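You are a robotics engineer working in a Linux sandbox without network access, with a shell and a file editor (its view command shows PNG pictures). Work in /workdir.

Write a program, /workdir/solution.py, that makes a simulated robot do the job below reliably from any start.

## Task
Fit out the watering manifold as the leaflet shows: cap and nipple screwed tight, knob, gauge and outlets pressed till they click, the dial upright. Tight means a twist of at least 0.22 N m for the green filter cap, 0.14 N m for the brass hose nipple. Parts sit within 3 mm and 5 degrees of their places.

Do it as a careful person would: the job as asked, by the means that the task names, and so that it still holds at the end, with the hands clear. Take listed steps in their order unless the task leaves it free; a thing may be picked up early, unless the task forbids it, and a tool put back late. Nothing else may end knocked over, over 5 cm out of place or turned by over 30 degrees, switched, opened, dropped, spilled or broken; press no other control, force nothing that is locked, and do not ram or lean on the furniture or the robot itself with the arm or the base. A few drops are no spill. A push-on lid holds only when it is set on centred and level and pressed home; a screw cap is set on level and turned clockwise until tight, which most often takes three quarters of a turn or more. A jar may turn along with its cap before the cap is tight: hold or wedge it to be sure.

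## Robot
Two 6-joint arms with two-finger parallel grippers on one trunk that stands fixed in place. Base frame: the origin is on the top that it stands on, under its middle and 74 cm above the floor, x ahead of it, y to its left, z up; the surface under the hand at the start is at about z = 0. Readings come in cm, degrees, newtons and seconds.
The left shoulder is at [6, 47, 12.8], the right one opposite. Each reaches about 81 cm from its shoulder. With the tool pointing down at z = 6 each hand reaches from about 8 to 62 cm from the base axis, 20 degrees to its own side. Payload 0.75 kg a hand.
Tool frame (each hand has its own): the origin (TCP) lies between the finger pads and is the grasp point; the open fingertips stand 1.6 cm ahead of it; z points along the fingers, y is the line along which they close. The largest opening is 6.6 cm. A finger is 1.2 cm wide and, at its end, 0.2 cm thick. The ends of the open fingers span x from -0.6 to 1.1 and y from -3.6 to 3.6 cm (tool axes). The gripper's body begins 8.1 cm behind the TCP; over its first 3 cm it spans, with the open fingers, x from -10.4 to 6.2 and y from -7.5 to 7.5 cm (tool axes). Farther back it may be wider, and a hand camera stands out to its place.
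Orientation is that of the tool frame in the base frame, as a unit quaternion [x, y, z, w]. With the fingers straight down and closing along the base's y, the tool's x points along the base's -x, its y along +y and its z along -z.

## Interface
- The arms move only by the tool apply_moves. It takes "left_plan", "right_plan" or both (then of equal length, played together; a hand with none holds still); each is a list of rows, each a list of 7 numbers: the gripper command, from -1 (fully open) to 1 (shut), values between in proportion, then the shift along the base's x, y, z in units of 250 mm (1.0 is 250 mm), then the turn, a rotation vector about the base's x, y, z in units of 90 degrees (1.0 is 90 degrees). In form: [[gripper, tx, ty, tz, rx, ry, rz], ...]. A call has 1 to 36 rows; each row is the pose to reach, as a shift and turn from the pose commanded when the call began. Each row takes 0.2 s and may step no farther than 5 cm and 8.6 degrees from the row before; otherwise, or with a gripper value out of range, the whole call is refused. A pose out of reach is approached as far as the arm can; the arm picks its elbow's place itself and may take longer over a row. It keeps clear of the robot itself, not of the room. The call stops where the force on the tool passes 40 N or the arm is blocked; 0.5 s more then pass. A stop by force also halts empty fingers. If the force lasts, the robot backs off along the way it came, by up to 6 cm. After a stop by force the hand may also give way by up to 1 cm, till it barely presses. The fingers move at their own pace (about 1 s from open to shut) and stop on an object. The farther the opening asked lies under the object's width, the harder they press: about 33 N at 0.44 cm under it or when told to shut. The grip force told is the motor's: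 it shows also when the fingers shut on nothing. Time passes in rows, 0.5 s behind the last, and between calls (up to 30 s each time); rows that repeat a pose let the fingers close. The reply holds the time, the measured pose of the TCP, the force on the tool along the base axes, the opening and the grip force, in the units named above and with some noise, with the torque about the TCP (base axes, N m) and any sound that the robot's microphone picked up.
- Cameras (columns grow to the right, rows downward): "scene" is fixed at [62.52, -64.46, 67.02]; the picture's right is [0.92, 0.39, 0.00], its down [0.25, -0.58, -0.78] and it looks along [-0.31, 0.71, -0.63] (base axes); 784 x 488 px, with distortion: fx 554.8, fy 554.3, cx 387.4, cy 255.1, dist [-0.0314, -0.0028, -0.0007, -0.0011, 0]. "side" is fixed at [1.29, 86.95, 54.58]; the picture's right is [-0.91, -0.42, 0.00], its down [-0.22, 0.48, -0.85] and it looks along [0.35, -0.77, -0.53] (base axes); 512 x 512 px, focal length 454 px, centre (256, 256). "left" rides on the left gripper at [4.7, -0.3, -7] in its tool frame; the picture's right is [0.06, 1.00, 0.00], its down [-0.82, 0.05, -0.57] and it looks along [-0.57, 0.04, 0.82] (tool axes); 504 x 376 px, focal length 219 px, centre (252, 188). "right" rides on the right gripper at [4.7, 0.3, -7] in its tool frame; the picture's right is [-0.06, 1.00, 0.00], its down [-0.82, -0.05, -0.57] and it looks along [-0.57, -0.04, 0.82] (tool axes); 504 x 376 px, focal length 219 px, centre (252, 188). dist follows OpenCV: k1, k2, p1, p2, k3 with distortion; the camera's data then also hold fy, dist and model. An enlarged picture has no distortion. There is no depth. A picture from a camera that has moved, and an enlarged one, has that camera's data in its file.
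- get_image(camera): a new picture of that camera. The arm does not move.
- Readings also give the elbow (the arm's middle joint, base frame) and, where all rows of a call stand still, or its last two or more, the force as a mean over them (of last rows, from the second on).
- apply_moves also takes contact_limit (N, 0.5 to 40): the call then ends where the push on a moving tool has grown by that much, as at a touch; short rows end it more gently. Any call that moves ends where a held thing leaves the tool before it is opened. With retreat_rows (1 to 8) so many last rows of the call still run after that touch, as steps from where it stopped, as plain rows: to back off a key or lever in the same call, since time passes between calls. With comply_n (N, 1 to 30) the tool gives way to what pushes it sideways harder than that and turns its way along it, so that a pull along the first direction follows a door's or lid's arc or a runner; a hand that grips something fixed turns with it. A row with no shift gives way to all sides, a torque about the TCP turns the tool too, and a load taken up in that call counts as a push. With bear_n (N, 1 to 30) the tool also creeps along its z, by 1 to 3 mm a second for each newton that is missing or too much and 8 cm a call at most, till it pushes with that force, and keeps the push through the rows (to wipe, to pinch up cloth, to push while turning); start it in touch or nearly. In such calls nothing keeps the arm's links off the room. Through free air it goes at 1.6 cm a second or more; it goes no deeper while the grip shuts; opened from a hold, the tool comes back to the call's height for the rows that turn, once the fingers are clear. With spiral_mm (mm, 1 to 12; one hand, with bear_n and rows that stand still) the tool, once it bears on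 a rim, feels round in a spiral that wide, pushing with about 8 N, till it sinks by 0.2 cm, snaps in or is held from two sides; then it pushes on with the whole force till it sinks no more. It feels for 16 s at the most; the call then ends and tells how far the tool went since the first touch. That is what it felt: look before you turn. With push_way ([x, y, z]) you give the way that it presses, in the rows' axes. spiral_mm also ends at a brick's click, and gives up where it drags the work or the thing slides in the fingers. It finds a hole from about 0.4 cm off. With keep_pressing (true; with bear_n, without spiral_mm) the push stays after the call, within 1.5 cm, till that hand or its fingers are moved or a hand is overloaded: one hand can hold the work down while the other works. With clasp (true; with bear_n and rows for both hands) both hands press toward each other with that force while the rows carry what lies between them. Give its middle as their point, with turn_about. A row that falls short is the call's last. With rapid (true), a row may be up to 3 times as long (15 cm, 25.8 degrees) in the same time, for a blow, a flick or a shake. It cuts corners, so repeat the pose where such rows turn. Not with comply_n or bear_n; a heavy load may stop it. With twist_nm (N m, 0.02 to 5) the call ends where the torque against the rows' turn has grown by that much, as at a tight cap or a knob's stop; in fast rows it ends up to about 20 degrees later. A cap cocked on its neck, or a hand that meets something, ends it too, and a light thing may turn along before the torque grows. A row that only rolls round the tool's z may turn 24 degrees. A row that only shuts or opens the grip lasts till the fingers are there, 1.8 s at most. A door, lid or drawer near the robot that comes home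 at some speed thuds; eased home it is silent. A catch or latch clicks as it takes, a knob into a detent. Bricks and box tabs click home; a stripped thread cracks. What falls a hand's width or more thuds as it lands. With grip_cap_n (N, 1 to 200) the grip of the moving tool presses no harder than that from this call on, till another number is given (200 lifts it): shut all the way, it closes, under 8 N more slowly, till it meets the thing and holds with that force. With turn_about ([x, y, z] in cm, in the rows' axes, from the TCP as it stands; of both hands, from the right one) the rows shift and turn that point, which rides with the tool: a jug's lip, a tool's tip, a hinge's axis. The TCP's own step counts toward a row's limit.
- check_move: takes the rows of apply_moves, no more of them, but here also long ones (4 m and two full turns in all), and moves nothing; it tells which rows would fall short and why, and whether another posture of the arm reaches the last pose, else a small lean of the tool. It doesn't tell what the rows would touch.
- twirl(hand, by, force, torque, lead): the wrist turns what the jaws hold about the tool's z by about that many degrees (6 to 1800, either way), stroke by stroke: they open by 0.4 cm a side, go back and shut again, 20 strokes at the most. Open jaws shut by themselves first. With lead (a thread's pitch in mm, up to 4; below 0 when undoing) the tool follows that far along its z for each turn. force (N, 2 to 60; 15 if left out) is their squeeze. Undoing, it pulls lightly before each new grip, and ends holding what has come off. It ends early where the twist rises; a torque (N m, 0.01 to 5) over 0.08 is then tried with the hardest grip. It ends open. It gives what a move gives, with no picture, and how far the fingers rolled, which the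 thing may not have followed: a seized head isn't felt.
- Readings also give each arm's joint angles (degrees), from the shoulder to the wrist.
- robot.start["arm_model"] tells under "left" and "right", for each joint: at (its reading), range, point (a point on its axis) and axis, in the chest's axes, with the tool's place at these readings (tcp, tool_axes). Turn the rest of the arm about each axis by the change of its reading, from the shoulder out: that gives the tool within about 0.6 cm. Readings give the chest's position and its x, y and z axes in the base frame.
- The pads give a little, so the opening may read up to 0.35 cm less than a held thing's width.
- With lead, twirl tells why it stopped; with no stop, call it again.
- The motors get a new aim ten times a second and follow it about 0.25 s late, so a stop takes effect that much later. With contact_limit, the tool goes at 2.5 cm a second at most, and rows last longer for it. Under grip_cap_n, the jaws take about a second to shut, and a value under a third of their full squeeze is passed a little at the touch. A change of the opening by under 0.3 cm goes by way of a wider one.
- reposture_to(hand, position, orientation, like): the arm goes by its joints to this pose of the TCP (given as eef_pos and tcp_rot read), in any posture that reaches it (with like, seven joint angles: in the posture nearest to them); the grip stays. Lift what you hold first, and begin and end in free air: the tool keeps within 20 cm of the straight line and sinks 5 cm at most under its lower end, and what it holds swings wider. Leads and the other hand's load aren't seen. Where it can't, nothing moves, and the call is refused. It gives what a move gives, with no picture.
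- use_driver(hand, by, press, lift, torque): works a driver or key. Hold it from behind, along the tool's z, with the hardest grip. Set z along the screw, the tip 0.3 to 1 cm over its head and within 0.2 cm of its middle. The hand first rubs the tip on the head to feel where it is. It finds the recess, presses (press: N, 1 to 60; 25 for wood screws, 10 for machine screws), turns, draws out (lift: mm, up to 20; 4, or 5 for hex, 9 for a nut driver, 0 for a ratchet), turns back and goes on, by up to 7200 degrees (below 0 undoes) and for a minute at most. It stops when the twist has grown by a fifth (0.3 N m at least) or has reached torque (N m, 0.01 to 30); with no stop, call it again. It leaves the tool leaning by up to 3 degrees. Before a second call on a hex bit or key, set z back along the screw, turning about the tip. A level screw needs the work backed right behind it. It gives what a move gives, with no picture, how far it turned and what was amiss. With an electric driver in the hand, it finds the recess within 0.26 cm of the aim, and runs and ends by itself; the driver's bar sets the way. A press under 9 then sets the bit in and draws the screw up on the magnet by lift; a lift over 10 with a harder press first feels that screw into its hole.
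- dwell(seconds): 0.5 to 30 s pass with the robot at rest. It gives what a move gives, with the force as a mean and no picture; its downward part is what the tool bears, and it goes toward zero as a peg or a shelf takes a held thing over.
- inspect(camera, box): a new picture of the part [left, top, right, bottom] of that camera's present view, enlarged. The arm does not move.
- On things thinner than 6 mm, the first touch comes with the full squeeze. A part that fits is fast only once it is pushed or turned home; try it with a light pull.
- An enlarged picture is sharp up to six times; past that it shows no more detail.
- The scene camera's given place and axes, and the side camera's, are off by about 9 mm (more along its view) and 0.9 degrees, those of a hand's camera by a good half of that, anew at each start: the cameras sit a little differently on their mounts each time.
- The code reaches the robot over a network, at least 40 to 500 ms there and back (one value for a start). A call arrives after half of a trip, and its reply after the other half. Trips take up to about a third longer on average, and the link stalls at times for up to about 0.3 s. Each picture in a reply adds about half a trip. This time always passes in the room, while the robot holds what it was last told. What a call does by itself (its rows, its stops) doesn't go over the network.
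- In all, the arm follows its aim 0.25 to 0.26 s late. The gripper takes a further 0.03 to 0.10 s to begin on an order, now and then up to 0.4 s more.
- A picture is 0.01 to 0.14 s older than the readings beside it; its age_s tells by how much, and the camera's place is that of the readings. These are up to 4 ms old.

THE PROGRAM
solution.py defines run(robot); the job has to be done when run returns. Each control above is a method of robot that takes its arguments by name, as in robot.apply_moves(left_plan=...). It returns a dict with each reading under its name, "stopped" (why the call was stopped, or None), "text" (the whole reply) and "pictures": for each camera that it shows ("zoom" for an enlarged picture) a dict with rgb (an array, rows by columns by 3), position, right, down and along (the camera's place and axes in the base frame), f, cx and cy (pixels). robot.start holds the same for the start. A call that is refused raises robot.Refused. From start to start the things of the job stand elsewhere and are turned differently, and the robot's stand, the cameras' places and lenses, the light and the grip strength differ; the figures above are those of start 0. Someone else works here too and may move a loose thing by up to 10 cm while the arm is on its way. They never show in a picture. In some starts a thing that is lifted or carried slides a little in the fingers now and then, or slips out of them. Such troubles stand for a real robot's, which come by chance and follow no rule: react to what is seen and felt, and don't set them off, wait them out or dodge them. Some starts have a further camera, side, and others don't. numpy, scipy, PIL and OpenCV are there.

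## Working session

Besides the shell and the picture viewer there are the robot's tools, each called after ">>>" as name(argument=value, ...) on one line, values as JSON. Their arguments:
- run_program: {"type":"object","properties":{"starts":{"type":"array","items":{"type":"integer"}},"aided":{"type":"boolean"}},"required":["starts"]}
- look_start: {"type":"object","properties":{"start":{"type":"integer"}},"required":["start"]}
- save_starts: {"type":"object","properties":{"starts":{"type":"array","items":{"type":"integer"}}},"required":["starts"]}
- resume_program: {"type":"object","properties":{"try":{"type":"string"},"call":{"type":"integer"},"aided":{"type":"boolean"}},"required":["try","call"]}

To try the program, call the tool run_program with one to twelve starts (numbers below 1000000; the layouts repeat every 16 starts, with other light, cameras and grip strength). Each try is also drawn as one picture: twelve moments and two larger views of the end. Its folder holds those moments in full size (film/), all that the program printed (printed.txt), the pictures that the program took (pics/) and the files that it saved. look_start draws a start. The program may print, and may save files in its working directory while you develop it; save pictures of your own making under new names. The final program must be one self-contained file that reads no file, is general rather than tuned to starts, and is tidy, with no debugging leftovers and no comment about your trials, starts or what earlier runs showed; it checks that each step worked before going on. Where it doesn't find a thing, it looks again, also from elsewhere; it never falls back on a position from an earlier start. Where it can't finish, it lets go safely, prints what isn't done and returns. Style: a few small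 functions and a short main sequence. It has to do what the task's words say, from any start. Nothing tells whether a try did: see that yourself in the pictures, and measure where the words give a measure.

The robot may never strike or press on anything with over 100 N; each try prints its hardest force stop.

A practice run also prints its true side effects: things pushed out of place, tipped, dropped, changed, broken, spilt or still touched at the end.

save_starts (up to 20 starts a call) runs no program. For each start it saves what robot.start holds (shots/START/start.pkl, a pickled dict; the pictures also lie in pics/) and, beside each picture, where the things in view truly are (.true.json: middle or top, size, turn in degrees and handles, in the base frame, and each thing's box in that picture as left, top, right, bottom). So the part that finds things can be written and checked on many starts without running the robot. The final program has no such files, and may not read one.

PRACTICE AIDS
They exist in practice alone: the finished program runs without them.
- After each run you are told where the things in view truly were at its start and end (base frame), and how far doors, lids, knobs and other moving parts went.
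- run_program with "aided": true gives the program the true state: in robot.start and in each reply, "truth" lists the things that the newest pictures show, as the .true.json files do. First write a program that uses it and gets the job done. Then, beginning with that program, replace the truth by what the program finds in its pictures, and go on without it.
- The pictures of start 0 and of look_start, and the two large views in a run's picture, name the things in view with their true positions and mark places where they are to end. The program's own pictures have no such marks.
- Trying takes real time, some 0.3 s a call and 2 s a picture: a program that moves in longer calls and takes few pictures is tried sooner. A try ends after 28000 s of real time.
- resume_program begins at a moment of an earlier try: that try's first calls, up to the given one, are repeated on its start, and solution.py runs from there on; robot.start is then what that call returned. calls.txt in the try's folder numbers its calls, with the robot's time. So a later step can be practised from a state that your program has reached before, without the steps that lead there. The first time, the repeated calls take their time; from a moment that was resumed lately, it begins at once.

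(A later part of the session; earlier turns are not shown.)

```bash
cd /workdir; for s in 81 84 88 92 94 95; do echo "#### $s"; grep "DROPS\|FAULT\|TROUBLE\|set down\|STOP\|HEARD" runs/029_start$s/say.txt | grep -v "torque grew" | cut -c1-150 | uniq -w 45 -c; done
```

```text
#### 81
      1 DROPS {'dripper', 'mister', 'screen', 'cap', 'plug'}
      1 FAULT drop screen [24.24 11.92  6.06]
      1 FAULT fell to T[23.6, 15.7] tilt 90 yaw -171.0 z[-0.2, 2.6]
      1 TROUBLE the left arm was stopped: the held thing left the tool call 117
      1 FAULT drop cap [32.09 19.51 11.97]
      1    HEARD thud
      1 FAULT fell to T[21.6, 12.9] tilt 180 yaw 14.0 z[0.0, 4.0]
      1 TROUBLE the left arm was stopped: the held thing left the tool call 213
      1  set down [17.65  1.66  2.36] [0.5  0.87 0.  ]
      1  set down [18.67  3.67  0.41] [0.12 0.12 0.98]
      1  set down [17.98  2.24  1.98] [0.5  0.87 0.  ]
      1  set down [19.  4.  0.] [0. 0. 1.]
      1 FAULT drop plug [44.76  4.99 12.43]
      1    HEARD thud
      1 FAULT fell to T[45.4, 14.4] tilt 90 yaw -21.0 z[-0.2, 1.8]
      1 TROUBLE the left arm was stopped: the held thing left the tool call 599
      1  set down [14.29 -0.76  0.79] [ 0.5  -0.87  0.  ]
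      1 FAULT drop dripper [33.75  0.24 10.53]
      1 FAULT fell to T[36.5, -6.2] tilt 90 yaw 162.0 z[0.6, 2.9]
      1 TROUBLE the right arm was stopped: the held thing left the tool call 739
     12 TROUBLE no way was found to take a dripper call 857
#### 84
      1 DROPS {'ring', 'gauge', 'knob', 'nipple', 'plug'}
      1 FAULT drop ring [12.37  4.63 10.35]
      1    HEARD thud
      1 FAULT fell to T[13.0, 3.7] tilt 0 yaw 11.0 z[0.0, 0.5]
      1 TROUBLE the left arm was stopped: the held thing left the tool call 90
      1 FAULT drop nipple [20.16 38.66  4.99]
      1 FAULT fell to T[18.5, 32.3] tilt 107 yaw -29.0 z[-1.2, 3.8]
      1 TROUBLE the left arm was stopped: the held thing left the tool call 282
      1  set down [13.9   0.1   1.45] [0.5  0.87 0.  ]
      1  set down [15.38  2.65  0.5 ] [-0.17 -0.3   0.94]
      1 FAULT drop knob [31.67 20.35 16.43]
      1    HEARD thud
      1 FAULT fell to T[22.2, 25.1] tilt 180 yaw 66.0 z[0.0, 3.3]
      1 TROUBLE the left arm was stopped: the held thing left the tool call 459
      1  set down [14.6   0.49  1.51] [0.26 0.97 0.  ]
      1  set down [15.  2.  0.] [0. 0. 1.]
      1 FAULT drop gauge [46.36  3.82 11.66]
      1    HEARD thud
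      1 FAULT fell to T[49.4, 4.2] tilt 90 yaw -72.0 z[-0.6, 4.6]
      1 TROUBLE the left arm was stopped: the held thing left the tool call 589
      1  set down [13.98  1.24  2.  ] [0.5  0.87 0.  ]
      1  set down [15.  3.  0.] [0. 0. 1.]
      1 FAULT drop plug [ 40.91 -39.7    6.81]
      1 FAULT fell to T[39.2, -40.1] tilt 90 yaw 99.0 z[-0.3, 1.9]
      1 TROUBLE the right arm was stopped: the held thing left the tool call 728
      1  set down [15.29 -3.76  0.8 ] [ 0.5  -0.87  0.  ]
#### 88
      1 DROPS {'gauge', 'mister', 'nipple', 'dripper', 'ring'}
      1 FAULT drop ring [44.91 30.72 14.83]
      1    HEARD thud
      1 FAULT fell to T[45.1, 30.2] tilt 0 yaw 129.0 z[1.8, 2.3]
      1 TROUBLE the left arm was stopped: the held thing left the tool call 90
      1 FAULT drop nipple [32.16 -0.23 12.89]
      1    HEARD thud
      1 FAULT fell to T[29.1, 11.7] tilt 107 yaw 124.0 z[-0.9, 3.5]
      1 TROUBLE the left arm was stopped: the held thing left the tool call 267
      1  set down [17.9   2.1   1.45] [0.5  0.87 0.  ]
      1  set down [18.22  3.22  0.72] [0.35 0.35 0.87]
      1 FAULT drop gauge [44.47 -4.61 10.97]
      1    HEARD thud
      1 FAULT fell to T[45.6, -7.1] tilt 51 yaw 141.0 z[-1.9, 4.8]
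      1 TROUBLE the right arm was stopped: the held thing left the tool call 470
      1 TROUBLE the gauge had been moved call 482
      1  set down [19. -3.  0.] [0. 0. 1.]
      1  set down [18.29 -1.76  0.8 ] [ 0.5  -0.87  0.  ]
      1 FAULT drop dripper [36.02 -7.76 12.52]
      1    HEARD thud
      1 FAULT fell to T[36.3, -14.0] tilt 90 yaw -14.0 z[0.7, 2.8]
      1 TROUBLE the right arm was stopped: the held thing left the tool call 711
     15 TROUBLE no way was found to take a dripper call 764
      1 FAULT drop mister [ 40.71 -18.82  10.36]
      1 FAULT fell to T[37.7, -35.3] tilt 0 yaw -82.0 z[0.6, 7.7]
      1 TROUBLE the right arm was stopped: the held thing left the tool call 1121
#### 92
      1 DROPS {'plug', 'ring', 'dripper', 'nipple', 'mister'}
      1 FAULT drop ring [37.55 40.07  5.74]
      1 FAULT fell to T[37.8, 39.9] tilt 0 yaw 8.0 z[1.8, 2.3]
      1 TROUBLE the left arm was stopped: the held thing left the tool call 93
      1 FAULT drop nipple [37.72 23.73 13.57]
      1    HEARD thud
      1 FAULT fell to T[53.0, 30.7] tilt 0 yaw 119.0 z[0.0, 4.2]
      1 TROUBLE the left arm was stopped: the held thing left the tool call 281
      1  set down [17.  4.  0.] [0. 0. 1.]
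      1 FAULT drop plug [ 43.37 -10.26  11.44]
      1    HEARD thud
      1 FAULT fell to T[42.9, -14.6] tilt 180 yaw 147.0 z[0.0, 3.0]
      1 TROUBLE the right arm was stopped: the held thing left the tool call 494
      2  set down [17. -4.  3.] [ 0.  0. -1.]
      1  set down [ 16.29 -17.76   0.8 ] [ 0.5  -0.87  0.  ]
      1 FAULT drop dripper [27.06 -2.54  9.19]
      1 FAULT fell to T[22.3, -1.2] tilt 90 yaw 87.0 z[-0.3, 2.2]
      1 TROUBLE the right arm was stopped: the held thing left the tool call 683
      1  set down [15.88 -2.07  0.95] [ 0.5  -0.87  0.  ]
      1 FAULT drop mister [ 39.27 -13.69  10.78]
      1    HEARD thud
      1 FAULT fell to T[39.9, -33.4] tilt 0 yaw -103.0 z[0.6, 7.7]
      1 TROUBLE the right arm was stopped: the held thing left the tool call 870
#### 94
      1 DROPS {'plug', 'screen', 'nipple', 'gauge', 'knob'}
      1 FAULT drop screen [29.76 12.05 10.32]
      1 FAULT fell to T[24.6, 12.6] tilt 90 yaw -5.0 z[0.0, 2.5]
      1 TROUBLE the left arm was stopped: the held thing left the tool call 116
     13 TROUBLE no way was found to take a screen call 168
      1 FAULT drop nipple [20.66 23.14  6.65]
      1 FAULT fell to T[20.5, 24.6] tilt 0 yaw -57.0 z[0.0, 4.2]
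      1 TROUBLE the left arm was stopped: the held thing left the tool call 420
      1 FAULT drop knob [31.41 17.56 13.82]
      1    HEARD thud
      1 FAULT fell to T[39.1, 8.7] tilt 90 yaw -86.0 z[-0.4, 3.5]
      1 TROUBLE the left arm was stopped: the held thing left the tool call 579
      1  set down [16.22  2.65  1.51] [0.5  0.87 0.  ]
      1 FAULT drop gauge [39.17 12.85 15.03]
      1    HEARD thud
      1 FAULT fell to T[41.0, 13.4] tilt 90 yaw 108.0 z[-0.5, 4.5]
      1 TROUBLE the left arm was stopped: the held thing left the tool call 697
      1 TROUBLE the gauge had been moved call 709
      1  set down [15.98  2.24  2.  ] [0.5  0.87 0.  ]
      1 TROUBLE apply_moves was refused: row 1 steps farther than a row can; nothing moved call 730
      1 TROUBLE the dial could not be read call 746
      1 TROUBLE2 the dial could not be read call 750
      1    STOP stopped in row 11 (left hand): the force on the tool changed by as much as was asked; the commanded pose now lies on the row's line, as far al
      1 FAULT drop plug [19.31 -8.87  6.15]
      1 FAULT fell to T[20.3, -10.6] tilt 90 yaw 18.0 z[-0.3, 1.9]
      1 TROUBLE the right arm was stopped: the held thing left the tool call 800
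      1  set down [16.29 -4.76  0.8 ] [ 0.5  -0.87  0.  ]
#### 95
      1 DROPS {'mister', 'ring', 'knob', 'plug', 'dripper'}
      1 FAULT drop ring [47.03 28.41 25.82]
      1    HEARD thud
      1 FAULT fell to T[44.3, 26.2] tilt 170 yaw 77.0 z[-0.1, 1.4]
      1 TROUBLE the left arm was stopped: the held thing left the tool call 92
      1  set down [15.  4.  0.] [0. 0. 1.]
      1 FAULT drop knob [31.07 56.08 11.11]
      1    HEARD thud
      1 FAULT fell to T[30.2, 56.7] tilt 90 yaw -116.0 z[-0.1, 3.1]
      1 TROUBLE the left arm was stopped: the held thing left the tool call 362
     13 TROUBLE no way was found to take a knob call 415
      1 FAULT drop plug [39.01  6.35  9.61]
      1 FAULT fell to T[12.2, -16.2] tilt 0 yaw -109.0 z[0.0, 3.0]
      1 TROUBLE the right arm was stopped: the held thing left the tool call 694
      1 TROUBLE no plug was found call 834
      1 TROUBLE no way was found to take a plug call 894
      1 TROUBLE a plug lies out of reach call 944
      1 TROUBLE a plug lies out of reach call 994
```

```bash
cd /workdir; ls; ls dev dev/src; wc -l dev/src/*; cat dev/build.sh; ls runs | tail -20
```

```text
__pycache__
dev
pics
runs
shots
solution.py
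start0
tmp
dev:
__pycache__
ba.py
base0.py
build.sh
capture.py
devhead.py
devlog.py
e1.py
e2.py
e3.py
ed.py
fing.py
kin0.py
lib.py
man.py
mont.py
p1.py
p2.py
p3.py
p4.py
parts0.py
prof.py
q1.py
q2.py
q3.py
q4.py
q5.py
q6.py
q7.py
q8.py
replay.py
res.py
src
src_020
src_023
src_024
src_025
src_026
src_old
sv.py
t1.py
t2.py
t3.py
t4.py
t5.py
t6.py
t7.py
t8.py
t9.py
u1.py
u10.py
u11.py
u12.py
u2.py
u3.py
u4.py
u5.py
u6.py
u7.py
u8.py
u9.py
v1.py
v2.py
v3.py
v4.py
v5.py
v6.py
v7.py
v8.py
v9.py
vis0.py
w1.py
w2.py
w3.py
w4.py
w5.py
w6.py
x1.py
x2.py
x3.py
x4.py
x5.py
x6.py
x7.py
x8.py
y1.py
y2.py
y3.py
y4.py
y5.py
y6.py
y7.py
y8.py
z1.py
z2.py
z3.py
z4.py
z5.py
z6.py

dev/src:
a_head.py
b_vision.py
c_arm.py
d_calib.py
f_room.py
g_plan.py
h_survey.py
i_bench.py
j_work.py
  118 dev/src/a_head.py
  253 dev/src/b_vision.py
  178 dev/src/c_arm.py
   67 dev/src/d_calib.py
  107 dev/src/f_room.py
  144 dev/src/g_plan.py
  210 dev/src/h_survey.py
  219 dev/src/i_bench.py
  393 dev/src/j_work.py
 1689 total
#!/bin/bash
# usage: build.sh [extra files...]  -> /workdir/solution.py with logging ; build.sh final -> clean
cd /workdir/dev
cat src/*.py | grep -v '#dev$' > lib.py
if [ "$1" == final ]; then cp lib.py ../solution.py; else cat src/*.py "$@" | sed -E 's/^( *)(say\(.*\))  #dev$/\1_safe(lambda: \2)/' | cat - devlog.py > ../solution.py; fi
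python3 -m py_compile ../solution.py lib.py && wc -l ../solution.py
025_start76
025_start78
025_start79
026_start80
026_start82
026_start83
026_start85
026_start89
026_start90
026_start91
026_start93
027_start85
028_start86
028_start87
029_start81
029_start84
029_start88
029_start92
029_start94
029_start95
```

```bash
cd /workdir/dev/src; cat a_head.py b_vision.py
```

```text
"""Fit out the watering manifold, guided by the two hand cameras.

The manifold serves as a calibration target for both arms. Each part is then found by colour, measured by
fitting its outline, gripped, measured again in the fingers, brought over its socket and seated.
Lengths are in cm, angles in radians, poses are 4 x 4 matrices in the base frame.
"""
from collections import Counter
from functools import lru_cache
from itertools import combinations, product
from operator import itemgetter
from typing import NamedTuple

import cv2
import numpy as np
from numpy import radians
from numpy.linalg import inv, norm
from scipy.optimize import least_squares
from scipy.spatial.transform import Rotation

# ---------------------------------------------------------------- what the things look like

# Half sections (radius, height) of the parts, from the foot up.
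STEM = [(0, 0), (.33, 0), (.38, .12), (.38, 1.2)]
PROFILES = {
    'ring': [(1.84, .08), (1.9, 0), (2.36, 0), (2.42, .08), (2.42, .38), (2.36, .48), (1.9, .48), (1.84, .38), (1.84, .08)],
    'screen': [(.95, 0), (1.12, 0), (1.22, .11), (1.22, 5.69), (1.12, 5.8), (.95, 5.8), (.95, 0)],
    'cap': [(0, 3.6), (1.86, 3.6), (1.86, 0), (2.36, 0), (2.36, 3.73), (2.21, 4), (0, 4)],
    'nipple': [(0, 1.6), (1.05, 1.6), (1.05, 0), (1.45, 0), (1.45, 1.7), (1.17, 1.92), (.62, 1.92), (.62, 3.3), (.76, 3.4),
               (.58, 4.2), (.45, 4.2), (.45, 2.5)],
    'knob': STEM + [(.92, 1.2), (.92, 1.73), (1.51, 1.73), (1.51, 3.03), (1.3, 3.3), (0, 3.3)],
    'gauge': STEM + [(.6, 1.2), (.6, 2.18), (2, 2.18), (2, 3.77), (1.91, 3.9), (1.81, 3.9), (0, 3.9)],
    'plug': STEM + [(.8, 1.2), (.8, 2.89), (.7, 3), (0, 3)],
    'dripper': STEM + [(.95, 1.2), (.95, 2.81), (.81, 3.02), (.22, 3.02), (.22, 3.6), (.31, 3.6), (.2, 4.1), (0, 4.1)],
    'mister': STEM + [(.8, 1.2), (.8, 1.96), (.62, 2.19), (.62, 4.85), (.8, 4.97), (.8, 6.34), (.72, 6.45), (.43, 6.45),
                      (.43, 6.85), (.28, 7.1), (0, 7.1)],
}

# The manifold's frame: origin on the table under the plate's middle, y toward the nipple.
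PLATE_X, PLATE_Y, PLATE_TOP = 5.45, 19.4, .8
PIPE_Z, SOCKET_TOP = 2.62, 5.4
NIPPLE_Y, KNOB_Y, FILTER_Y, GAUGE_Y = 17.15, 12.15, 6.36, .36
OUTLET_X, OUTLET_YS = 3.0, (-4.24, -8.44, -12.64, -16.84)
MOUTH = [(1, SOCKET_TOP), (.54, SOCKET_TOP), (.405, SOCKET_TOP - .11), (.405, SOCKET_TOP - 1.2)]
FILTER = [(2.39, PLATE_TOP), (2.39, 5.05), (1.61, 5.05), (1.61, 6.93), (1.29, 6.93), (1.29, 4), (0, 4)]
INLET = [(1.46, PLATE_TOP), (1.46, 4.6), (.85, 4.6), (.85, 5.8), (.58, 5.8), (.58, 4), (0, 4)]
VALVE = [(1.46, PLATE_TOP), (1.46, 4.59), (1, 4.59)] + MOUTH
RISER = [(.7, PIPE_Z), (1, 4.7)] + MOUTH
RISERS = [(x, y) for x in (-OUTLET_X, OUTLET_X) for y in OUTLET_YS] + [(0, GAUGE_Y)]
UPRIGHTS = [(FILTER, (0, FILTER_Y)), (INLET, (0, NIPPLE_Y)), (VALVE, (0, KNOB_Y))] + [(RISER, at) for at in RISERS]
PIPES = [((x, -18), (x, -2.44), .97) for x in (-OUTLET_X, OUTLET_X)] + [
    ((0, -3.65), (0, NIPPLE_Y), 1.06), ((-OUTLET_X, -3.65), (OUTLET_X, -3.65), 1)]
BLOCK_TOP = 1.8
LEAFLET_HALF, LEAFLET_DEPTH, LEAFLET_TOP, LEAFLET_TO_WALL = 21, 15.3, 26.5, 19.5

# The leaflet's steps: a part, where its foot ends up in the manifold's frame, and the height of the socket's mouth.
FILTER_STEPS = [('ring', (0, FILTER_Y, 5.2), 6.93), ('screen', (0, FILTER_Y, 3), 6.93), ('cap', (0, FILTER_Y, 5.7), 6.93)]
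OUTLETS = {'plug': [(1, 1), (-1, 2)], 'dripper': [(-1, 0), (-1, 1), (-1, 3)], 'mister': [(1, 0), (1, 2), (1, 3)]}
STEPS = FILTER_STEPS + [
    ('nipple', (0, NIPPLE_Y, 4.6), 5.8), ('knob', (0, KNOB_Y, 4.2), SOCKET_TOP), ('gauge', (0, GAUGE_Y, 4.2), SOCKET_TOP)
] + [(kind, (side * OUTLET_X, OUTLET_YS[row], 4.2), SOCKET_TOP) for kind in OUTLETS for side, row in OUTLETS[kind]]
TIGHT = {'cap': .22, 'nipple': .14}  # N m
LAID_IN, PRESSED_IN = ('ring', 'screen'), ('knob', 'gauge', *OUTLETS)

X, Y, Z = np.eye(3)


class Trouble(Exception):
    """A step did not work out; the message says which."""


# ---------------------------------------------------------------- geometry

def unit(v):
    return v / np.maximum(norm(v, axis=-1, keepdims=True), 1e-12)


def turn(vector):
    return cv2.Rodrigues(np.array(vector, float))[0]


def turn_vector(matrix):
    return cv2.Rodrigues(np.ascontiguousarray(matrix))[0].ravel()


def pose(axes=np.eye(3), place=(0, 0, 0)):
    result = np.eye(4)
    result[:3, :3], result[:3, 3] = axes, place
    return result


def put(frame, points):
    return np.asarray(points, float) @ frame[:3, :3].T + frame[:3, 3]


def shifted(frame, shift):
    return pose(frame[:3, :3], frame[:3, 3] + shift)


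def nudged(frame, step):
    """The frame turned about its origin by step[:3] and shifted by step[3:]."""
    return pose(turn(step[:3]) @ frame[:3, :3], frame[:3, 3] + step[3:])


def step_between(start, end):
    return np.r_[turn_vector(end[:3, :3] @ start[:3, :3].T), end[:3, 3] - start[:3, 3]]


def spun_like(frame, other):
    """The frame, turned about its own z so that its x is nearest to the other's."""
    x, y, _ = other[:3, 0] @ frame[:3, :3]
    return frame @ pose(turn(np.arctan2(y, x) * Z))


def tool_axes(yaw, lean):
    """Fingers down, then leaning by `lean` toward the heading `yaw`; a positive lean lowers the camera."""
    return turn(yaw * Z) @ turn((np.pi - lean) * Y)


# ---------------------------------------------------------------- fitting outlines to pictures

class Shape:
    """A thing made of turned solids (profile, origin, axis) and straight edges (start, end)."""

    def __init__(self, solids, lines=(), spacing=.15):
        bands, creases, flanks = [], [], []
        for profile, origin, axis in solids:
            profile = np.array(profile, float)
            u = unit(np.cross(axis, [.3, .5, .1]))
            v = np.cross(axis, u)
            runs = np.diff(profile, axis=0)
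            normals = unit(runs[:, ::-1] * [1, -1])
            for i, run in enumerate(runs):
                count = int(np.ceil(norm(run) / spacing)) * (normals[i, 0] > .2)
                flanks += [(len(bands), (k + .5) / count, side) for k in range(count) for side in (1, -1)]
                bands.append([*origin, *axis, *u, *v, *profile[i], *profile[i + 1], *normals[i]])
            for i in np.nonzero(profile[:, 0])[0]:
                (radius, height), normal = profile[i], unit(normals[max(i - 1, 0):i + 1].sum(0))
                angles = np.linspace(0, 2 * np.pi, max(12, int(2 * np.pi * radius / spacing)), endpoint=False)
                out = np.outer(np.cos(angles), u) + np.outer(np.sin(angles), v)
                creases.append(np.c_[origin + height * axis + radius * out, np.cross(axis, out),
                                     normal[0] * out + normal[1] * axis])
        for start, end in np.array(lines, float):
            points = np.linspace(start, end, int(norm(end - start) / spacing / 2) + 4)[1:-1]
            creases.append(np.c_[points, np.tile(np.r_[unit(end - start), Z], (len(points), 1))])
        self.bands = np.reshape(bands, (-1, 18))
        self.flanks = np.reshape(flanks, (-1, 3))
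        self.creases = np.vstack(creases)
        self.spacing, self.size = spacing, norm(self.creases[:, :3].std(0))
        middle, length = self.creases[:, :3].mean(0), np.ptp(self.creases[:, :3], axis=0) * (Y if len(lines) else Z)
        self.ends = np.array([middle - length / 2, middle + length / 2])

    def hides(self, eye, points):
        """Whether the shape lies between the eye and each point."""
        rays, axes, start = points - eye, self.bands[:, 3:6], eye - self.bands[:, :3]
        r0, z0, r1, z1, nr, nz = self.bands[:, 12:].T
        sz, dz = (start * axes).sum(1), rays @ axes.T
        ss, sd, dd = (start ** 2).sum(1) - sz ** 2, rays @ start.T - dz * sz, (rays ** 2).sum(1)[:, None] - dz ** 2
        k, m = nr * r0 + nz * (z0 - sz), -nz * dz
        a, b, c = nr ** 2 * dd - m * m, nr ** 2 * sd - k * m, nr ** 2 * ss - k * k
        hidden = np.zeros(len(points), bool)
        with np.errstate(all='ignore'):
            root = np.sqrt(np.where(abs(nr) < 1e-3, 0, b * b - a * c))
            for t in ((root - b) / a, (-root - b) / a):
                r, z = np.sqrt(ss + 2 * t * sd + t * t * dd) - r0, sz + t * dz - z0
                along = (r * (r1 - r0) + z * (z1 - z0)) / ((r1 - r0) ** 2 + (z1 - z0) ** 2)
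                hidden |= ((t > 0) & (t < 1) & (along >= 0) & (along <= 1) & (abs(nr * r + nz * z) < 5e-3)).any(1)
        return hidden

    def outline(self, eye):
        """Rows of point, tangent and surface normal along all creases and all silhouettes seen from the eye."""
        band = self.bands[self.flanks[:, 0].astype(int)]
        origin, axis, u, v = np.split(band[:, :12], 4, axis=1)
        r0, z0, r1, z1, nr, nz = np.split(band[:, 12:], 6, axis=1)
        x, y, z = (((eye - origin) * e).sum(1, keepdims=True) for e in (u, v, axis))
        cosine = (nr * r0 + nz * (z0 - z)) / (nr * np.hypot(x, y) + 1e-9)
        angle = np.arctan2(y, x) + self.flanks[:, 2:] * np.arccos(np.clip(cosine, -1, 1))
        out = np.cos(angle) * u + np.sin(angle) * v
        run = (z1 - z0) * axis + (r1 - r0) * out
        rows = np.c_[origin + z0 * axis + r0 * out + self.flanks[:, 1:2] * run, unit(run), nr * out + nz * axis]
        return np.vstack([self.creases, rows[abs(cosine[:, 0]) < 1]])

    def edges(self, picture, frame):
        """The outline points that the picture can show (in the shape's frame) and their normals in the picture."""
        eye = picture.camera[:3, 3]
        rows = self.outline(put(inv(frame), eye))
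        rows = rows[picture.shows(put(frame, rows[:, :3]))]
        for shape, place in [(self, frame)] + picture.blockers:
            rows = rows[~shape.hides(put(inv(place), eye), put(inv(place) @ frame, rows[:, :3] + .015 * rows[:, 6:]))]
        here, next_to = (picture.project(put(frame, rows[:, :3] + k * rows[:, 3:6]))[0] for k in (0, .01))
        return rows[:, :3], unit(next_to - here)[:, ::-1] * [1, -1]


def manifold_shape():
    solids = [(profile, np.r_[at, 0], Z) for profile, at in UPRIGHTS]
    for start, end, radius in PIPES:
        run = np.r_[np.subtract(end, start), 0]
        solids.append(([(0, 0), (radius, 0), (radius, norm(run)), (0, norm(run))], np.r_[start, PIPE_Z], unit(run)))
    corners = [(x * PLATE_X, y * PLATE_Y, PLATE_TOP) for x, y in ((-1, -1), (1, -1), (1, 1), (-1, 1))]
    return Shape(solids, [(corners[i - 1], corners[i]) for i in range(4)], .25)


MANIFOLD = manifold_shape()
LEAFLET_CORNERS = [(0, -LEAFLET_HALF, .2), (0, LEAFLET_HALF, .2), (LEAFLET_DEPTH, LEAFLET_HALF, LEAFLET_TOP),
                   (LEAFLET_DEPTH, -LEAFLET_HALF, LEAFLET_TOP)]
LEAFLET = Shape([], [(LEAFLET_CORNERS[i - 1], LEAFLET_CORNERS[i]) for i in range(4)], .5)
SHAPES = {kind: Shape([(profile, np.zeros(3), Z)], spacing=.12) for kind, profile in PROFILES.items()}


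def sample(image, pixels):
    return cv2.remap(image, pixels.astype(np.float32), None, cv2.INTER_LINEAR, borderMode=cv2.BORDER_REPLICATE)


class Picture:
    """A hand camera's picture, placed by the arm's calibration. `blockers` are known (shape, frame) in its view."""

    def __init__(self, data, arm):
        self.rgb, self.focal, self.centre = data['rgb'], data['f'], np.array([data['cx'], data['cy']])
        self.tone = cv2.GaussianBlur(np.log(self.rgb.astype(np.float32) + 20), (0, 0), .7)
        self.arm, self.width, self.blockers = arm, arm.width, []
        self.joints = arm.solve(camera_pose(data) @ inv(arm.design_mount))
        self.place()

    def place(self):
        self.tool = self.arm.forward(self.joints + self.arm.offsets)
        self.camera = self.tool @ self.arm.mount
        self.covered = np.zeros(self.rgb.shape[:2], np.uint8)
        for finger in both_fingers(FINGER_HULL, self.width):
            self.cover(put(self.tool, finger))

    def cover(self, points):
        cv2.fillConvexPoly(self.covered, cv2.convexHull(np.int32(self.project(points)[0])), 1)
        self.edge_maps.cache_clear()

    def project(self, points):
        local = (points - self.camera[:3, 3]) @ self.camera[:3, :3]
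        depth = np.maximum(local[..., 2], .5)
        return local[..., :2] / depth[..., None] * self.focal + self.centre, depth

    def shows(self, points):
        pixels, depth = self.project(points)
        last = np.array(self.covered.shape[::-1]) - 4
        column, row = np.moveaxis(np.clip(pixels, 0, last).astype(int), -1, 0)
        return (depth > 1) & (pixels > 3).all(-1) & (pixels < last).all(-1) & (self.covered[row, column] == 0)

    def nearest_edges(self, pixels, normals, reach):
        """For each pixel the offset along its normal to the likeliest edge, and that edge's strength (0 to 1)."""
        steps = np.arange(-np.ceil(reach) - 2, np.ceil(reach) + 2.1)
        line = pixels[:, None] + steps[:, None] * normals[:, None]
        tone = sum(sample(self.tone, line + k * normals[:, None, ::-1] * [1, -1]) for k in (-1.5, 0, 1.5)) / 3
        slope = norm(tone[:, 2:] - tone[:, :-2], axis=2) / 2
        before, here, after = slope[:, :-2], slope[:, 1:-1], slope[:, 2:]
        peak = (here > before) & (here >= after) & (here > .02)
        offset = steps[2:-2] + peak * (before - after) / np.minimum(2 * (before - 2 * here + after), -1e-9)
        strength = peak * np.minimum(here / .15, 1)
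        best = np.arange(len(pixels)), (strength * np.exp(-(offset / reach) ** 2)).argmax(1)
        return offset[best], strength[best]

    @lru_cache(14)
    def edge_maps(self, blur):
        """How much of an edge there is at each pixel, for eight directions of its normal."""
        tone = cv2.GaussianBlur(self.tone, (0, 0), blur)
        dx, dy = cv2.Sobel(tone, -1, 1, 0) * blur / 8, cv2.Sobel(tone, -1, 0, 1) * blur / 8
        xx, xy, yy = (dx * dx).sum(2), (dx * dy).sum(2), (dy * dy).sum(2)
        angles = np.arange(8, dtype=np.float32)[:, None, None] * np.pi / 4
        slopes = np.sqrt(abs(xx + yy + (xx - yy) * np.cos(angles) + 2 * xy * np.sin(angles)) / 2)
        return np.clip(slopes - np.roll(slopes, 4, axis=0), 0, .07) * (self.covered == 0)

    def edge_scores(self, points, normals, motions, grain):
        """How well an outline lies on edges after each of some motions, give or take `grain` cm."""
        blur = max(1, grain * self.focal / np.median(self.project(points)[1]))
        maps = self.edge_maps(1.4 ** round(np.log(blur) / np.log(1.4)))
        views = np.float32(np.diag([self.focal, self.focal, 1]) @ inv(self.camera)[:3] @ motions)
        bins, scores = np.round(np.arctan2(normals[:, 1], normals[:, 0]) / np.pi * 8).astype(int) % 8, []
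        for some in np.array_split(views, len(views) // 500 + 1):
            x, y, depth = np.moveaxis(some @ np.float32(np.c_[points, np.ones(len(points))].T), 1, 0)
            column, row = (np.clip(v / depth + np.float32(c + .5), 0, last - 1).astype(np.int32)
                           for v, c, last in zip((x, y), self.centre, maps.shape[:0:-1]))
            scores.append(maps[bins, row, column].sum(1))
        return np.concatenate(scores)


def camera_pose(data):
    u, _, vt = np.linalg.svd(np.array([data['right'], data['down'], data['along']]).T)
    return pose(u @ vt, data['position'])


def search(shape, frame, pictures, spans, count, axes, grains):
    """Unlike frames within +-spans (about and along `axes`) at which the outline lies well on edges, best first.

    The search goes from coarse to fine through `grains` (cm).
    """
    outlines = [(picture, *shape.edges(picture, frame)) for picture in pictures]
    every = max(1, sum(len(points) for _, points, _ in outlines) // 240)
    outlines = [(picture, put(frame, points[::every]), normals[::every])
                for picture, points, normals in outlines if len(points) > 20]
    if not outlines:
        return []
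    pivot = np.vstack([points for _, points, _ in outlines]).mean(0)
    ends = (np.c_[put(frame, shape.ends), np.ones(2)]).T
    random, spans = np.random.default_rng(count), np.array(spans, float)
    steps = random.uniform(-1, 1, (count, 6)) * spans
    for grain, keep in zip(grains, np.linspace(50, 10, len(grains)).astype(int)):
        motions = np.tile(np.eye(4), (len(steps), 1, 1))
        motions[:, :3, :3] = Rotation.from_rotvec(steps[:, :3] @ axes.T).as_matrix()
        motions[:, :3, 3] = pivot + steps[:, 3:] @ axes.T - motions[:, :3, :3] @ pivot
        scores = sum(picture.edge_scores(*outline, motions, grain) for picture, *outline in outlines)
        order, places, best = np.argsort(-scores)[:800], (motions @ ends)[:, :3], []
        places = np.hstack([np.diag([1, 1, .2]) @ picture.camera[:3, :3].T @ places for picture in pictures[:2]])
        while len(order) and len(best) < keep:
            best.append(order[0])
            order = order[norm(places[order] - places[order[0]], axis=1).max(1) > 1.5 * grain]
        jitter = np.minimum(spans / 2, np.repeat([grain / shape.size, grain], 3))
        around = np.repeat(steps[best], 2000 // keep, 0)
        steps = np.vstack([steps[best], np.clip(around + random.normal(size=around.shape) * jitter, -1.5 * spans, 1.5 * spans)])
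    return list(motions[best] @ frame)


def fit(shape, frame, pictures, reaches, doubt, axes=np.eye(3)):
    """Pull the shape's outline onto the pictures' edges, searching ever nearer (`reaches`, cm).

    `doubt` holds how far the given frame may be off about and along `axes`. Returns the frame, the share
    of the outline that lies on edges, and the information matrix of the fit.
    """
    root = np.kron(np.eye(2), axes) / doubt
    first, stiffness = frame, root @ root.T
    share, information = 0., np.zeros((6, 6))
    for reach in reaches:
        matches = []
        for picture in pictures:
            points, normals = shape.edges(picture, frame)
            if len(points) > 10:
                pixels, depth = picture.project(put(frame, points))
                scale = picture.focal / np.median(depth)
                near = np.clip(reach * scale, 1.5, 25)
                offset, strength = picture.nearest_edges(pixels, normals, near)
                matches.append((picture, points, normals, pixels + offset[:, None] * normals, strength, near / 3, scale))
        if not matches:
            return first, 0., information
        for _ in range(3):
            information, pull, on_edge = np.zeros((6, 6)), np.zeros(6), []
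            for picture, points, normals, goals, strength, spread, scale in matches:
                world = put(frame, points)
                pixels, depth = picture.project(world)
                miss = ((goals - pixels) * normals).sum(1)
                slope = np.c_[normals * picture.focal, -(normals * (pixels - picture.centre)).sum(1)] / depth[:, None]
                slope = slope @ picture.camera[:3, :3].T
                slope = np.c_[np.cross(world - frame[:3, 3], slope), slope]
                weight = strength / (spread + miss ** 2 / spread) ** 2 / 10
                information += slope.T @ (slope * weight[:, None])
                pull += slope.T @ (weight * miss)
                on_edge.append((abs(miss) < max(.8, .04 * scale)) & (strength > 0))
            frame = nudged(frame, np.linalg.solve(information + stiffness, pull + stiffness @ step_between(frame, first)))
            share = np.concatenate(on_edge).mean()
    return frame, share, information


def locate(shape, frame, pictures, spans, count=3000, axes=np.eye(3)):
    """Search for a shape within +-spans of a frame and fit it; returns what `fit` returns."""
    doubt = np.maximum(spans, 1e-3)
    starts = search(shape, frame, pictures, spans, count, axes, shape.spacing * np.array([1.5, 1.1, .8, .6, .4, .3]))
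    reaches = shape.spacing * np.array([1.2, .8, .4])
    return max((fit(shape, start, pictures, reaches, doubt, axes) for start in [frame] + starts[:4]), key=itemgetter(1))


def polish(shape, frame, pictures, spans, axes=np.eye(3)):
    """Like `locate`, but finely and close by: this tells apart edges that lie side by side."""
    starts = search(shape, frame, pictures, spans, 8000, axes, shape.spacing * np.array([.4, .3, .2, .15]))
    reaches = shape.spacing * np.array([.5, .3])
    return max((fit(shape, start, pictures, reaches, spans, axes) for start in [frame] + starts[:3]), key=itemgetter(1))
```

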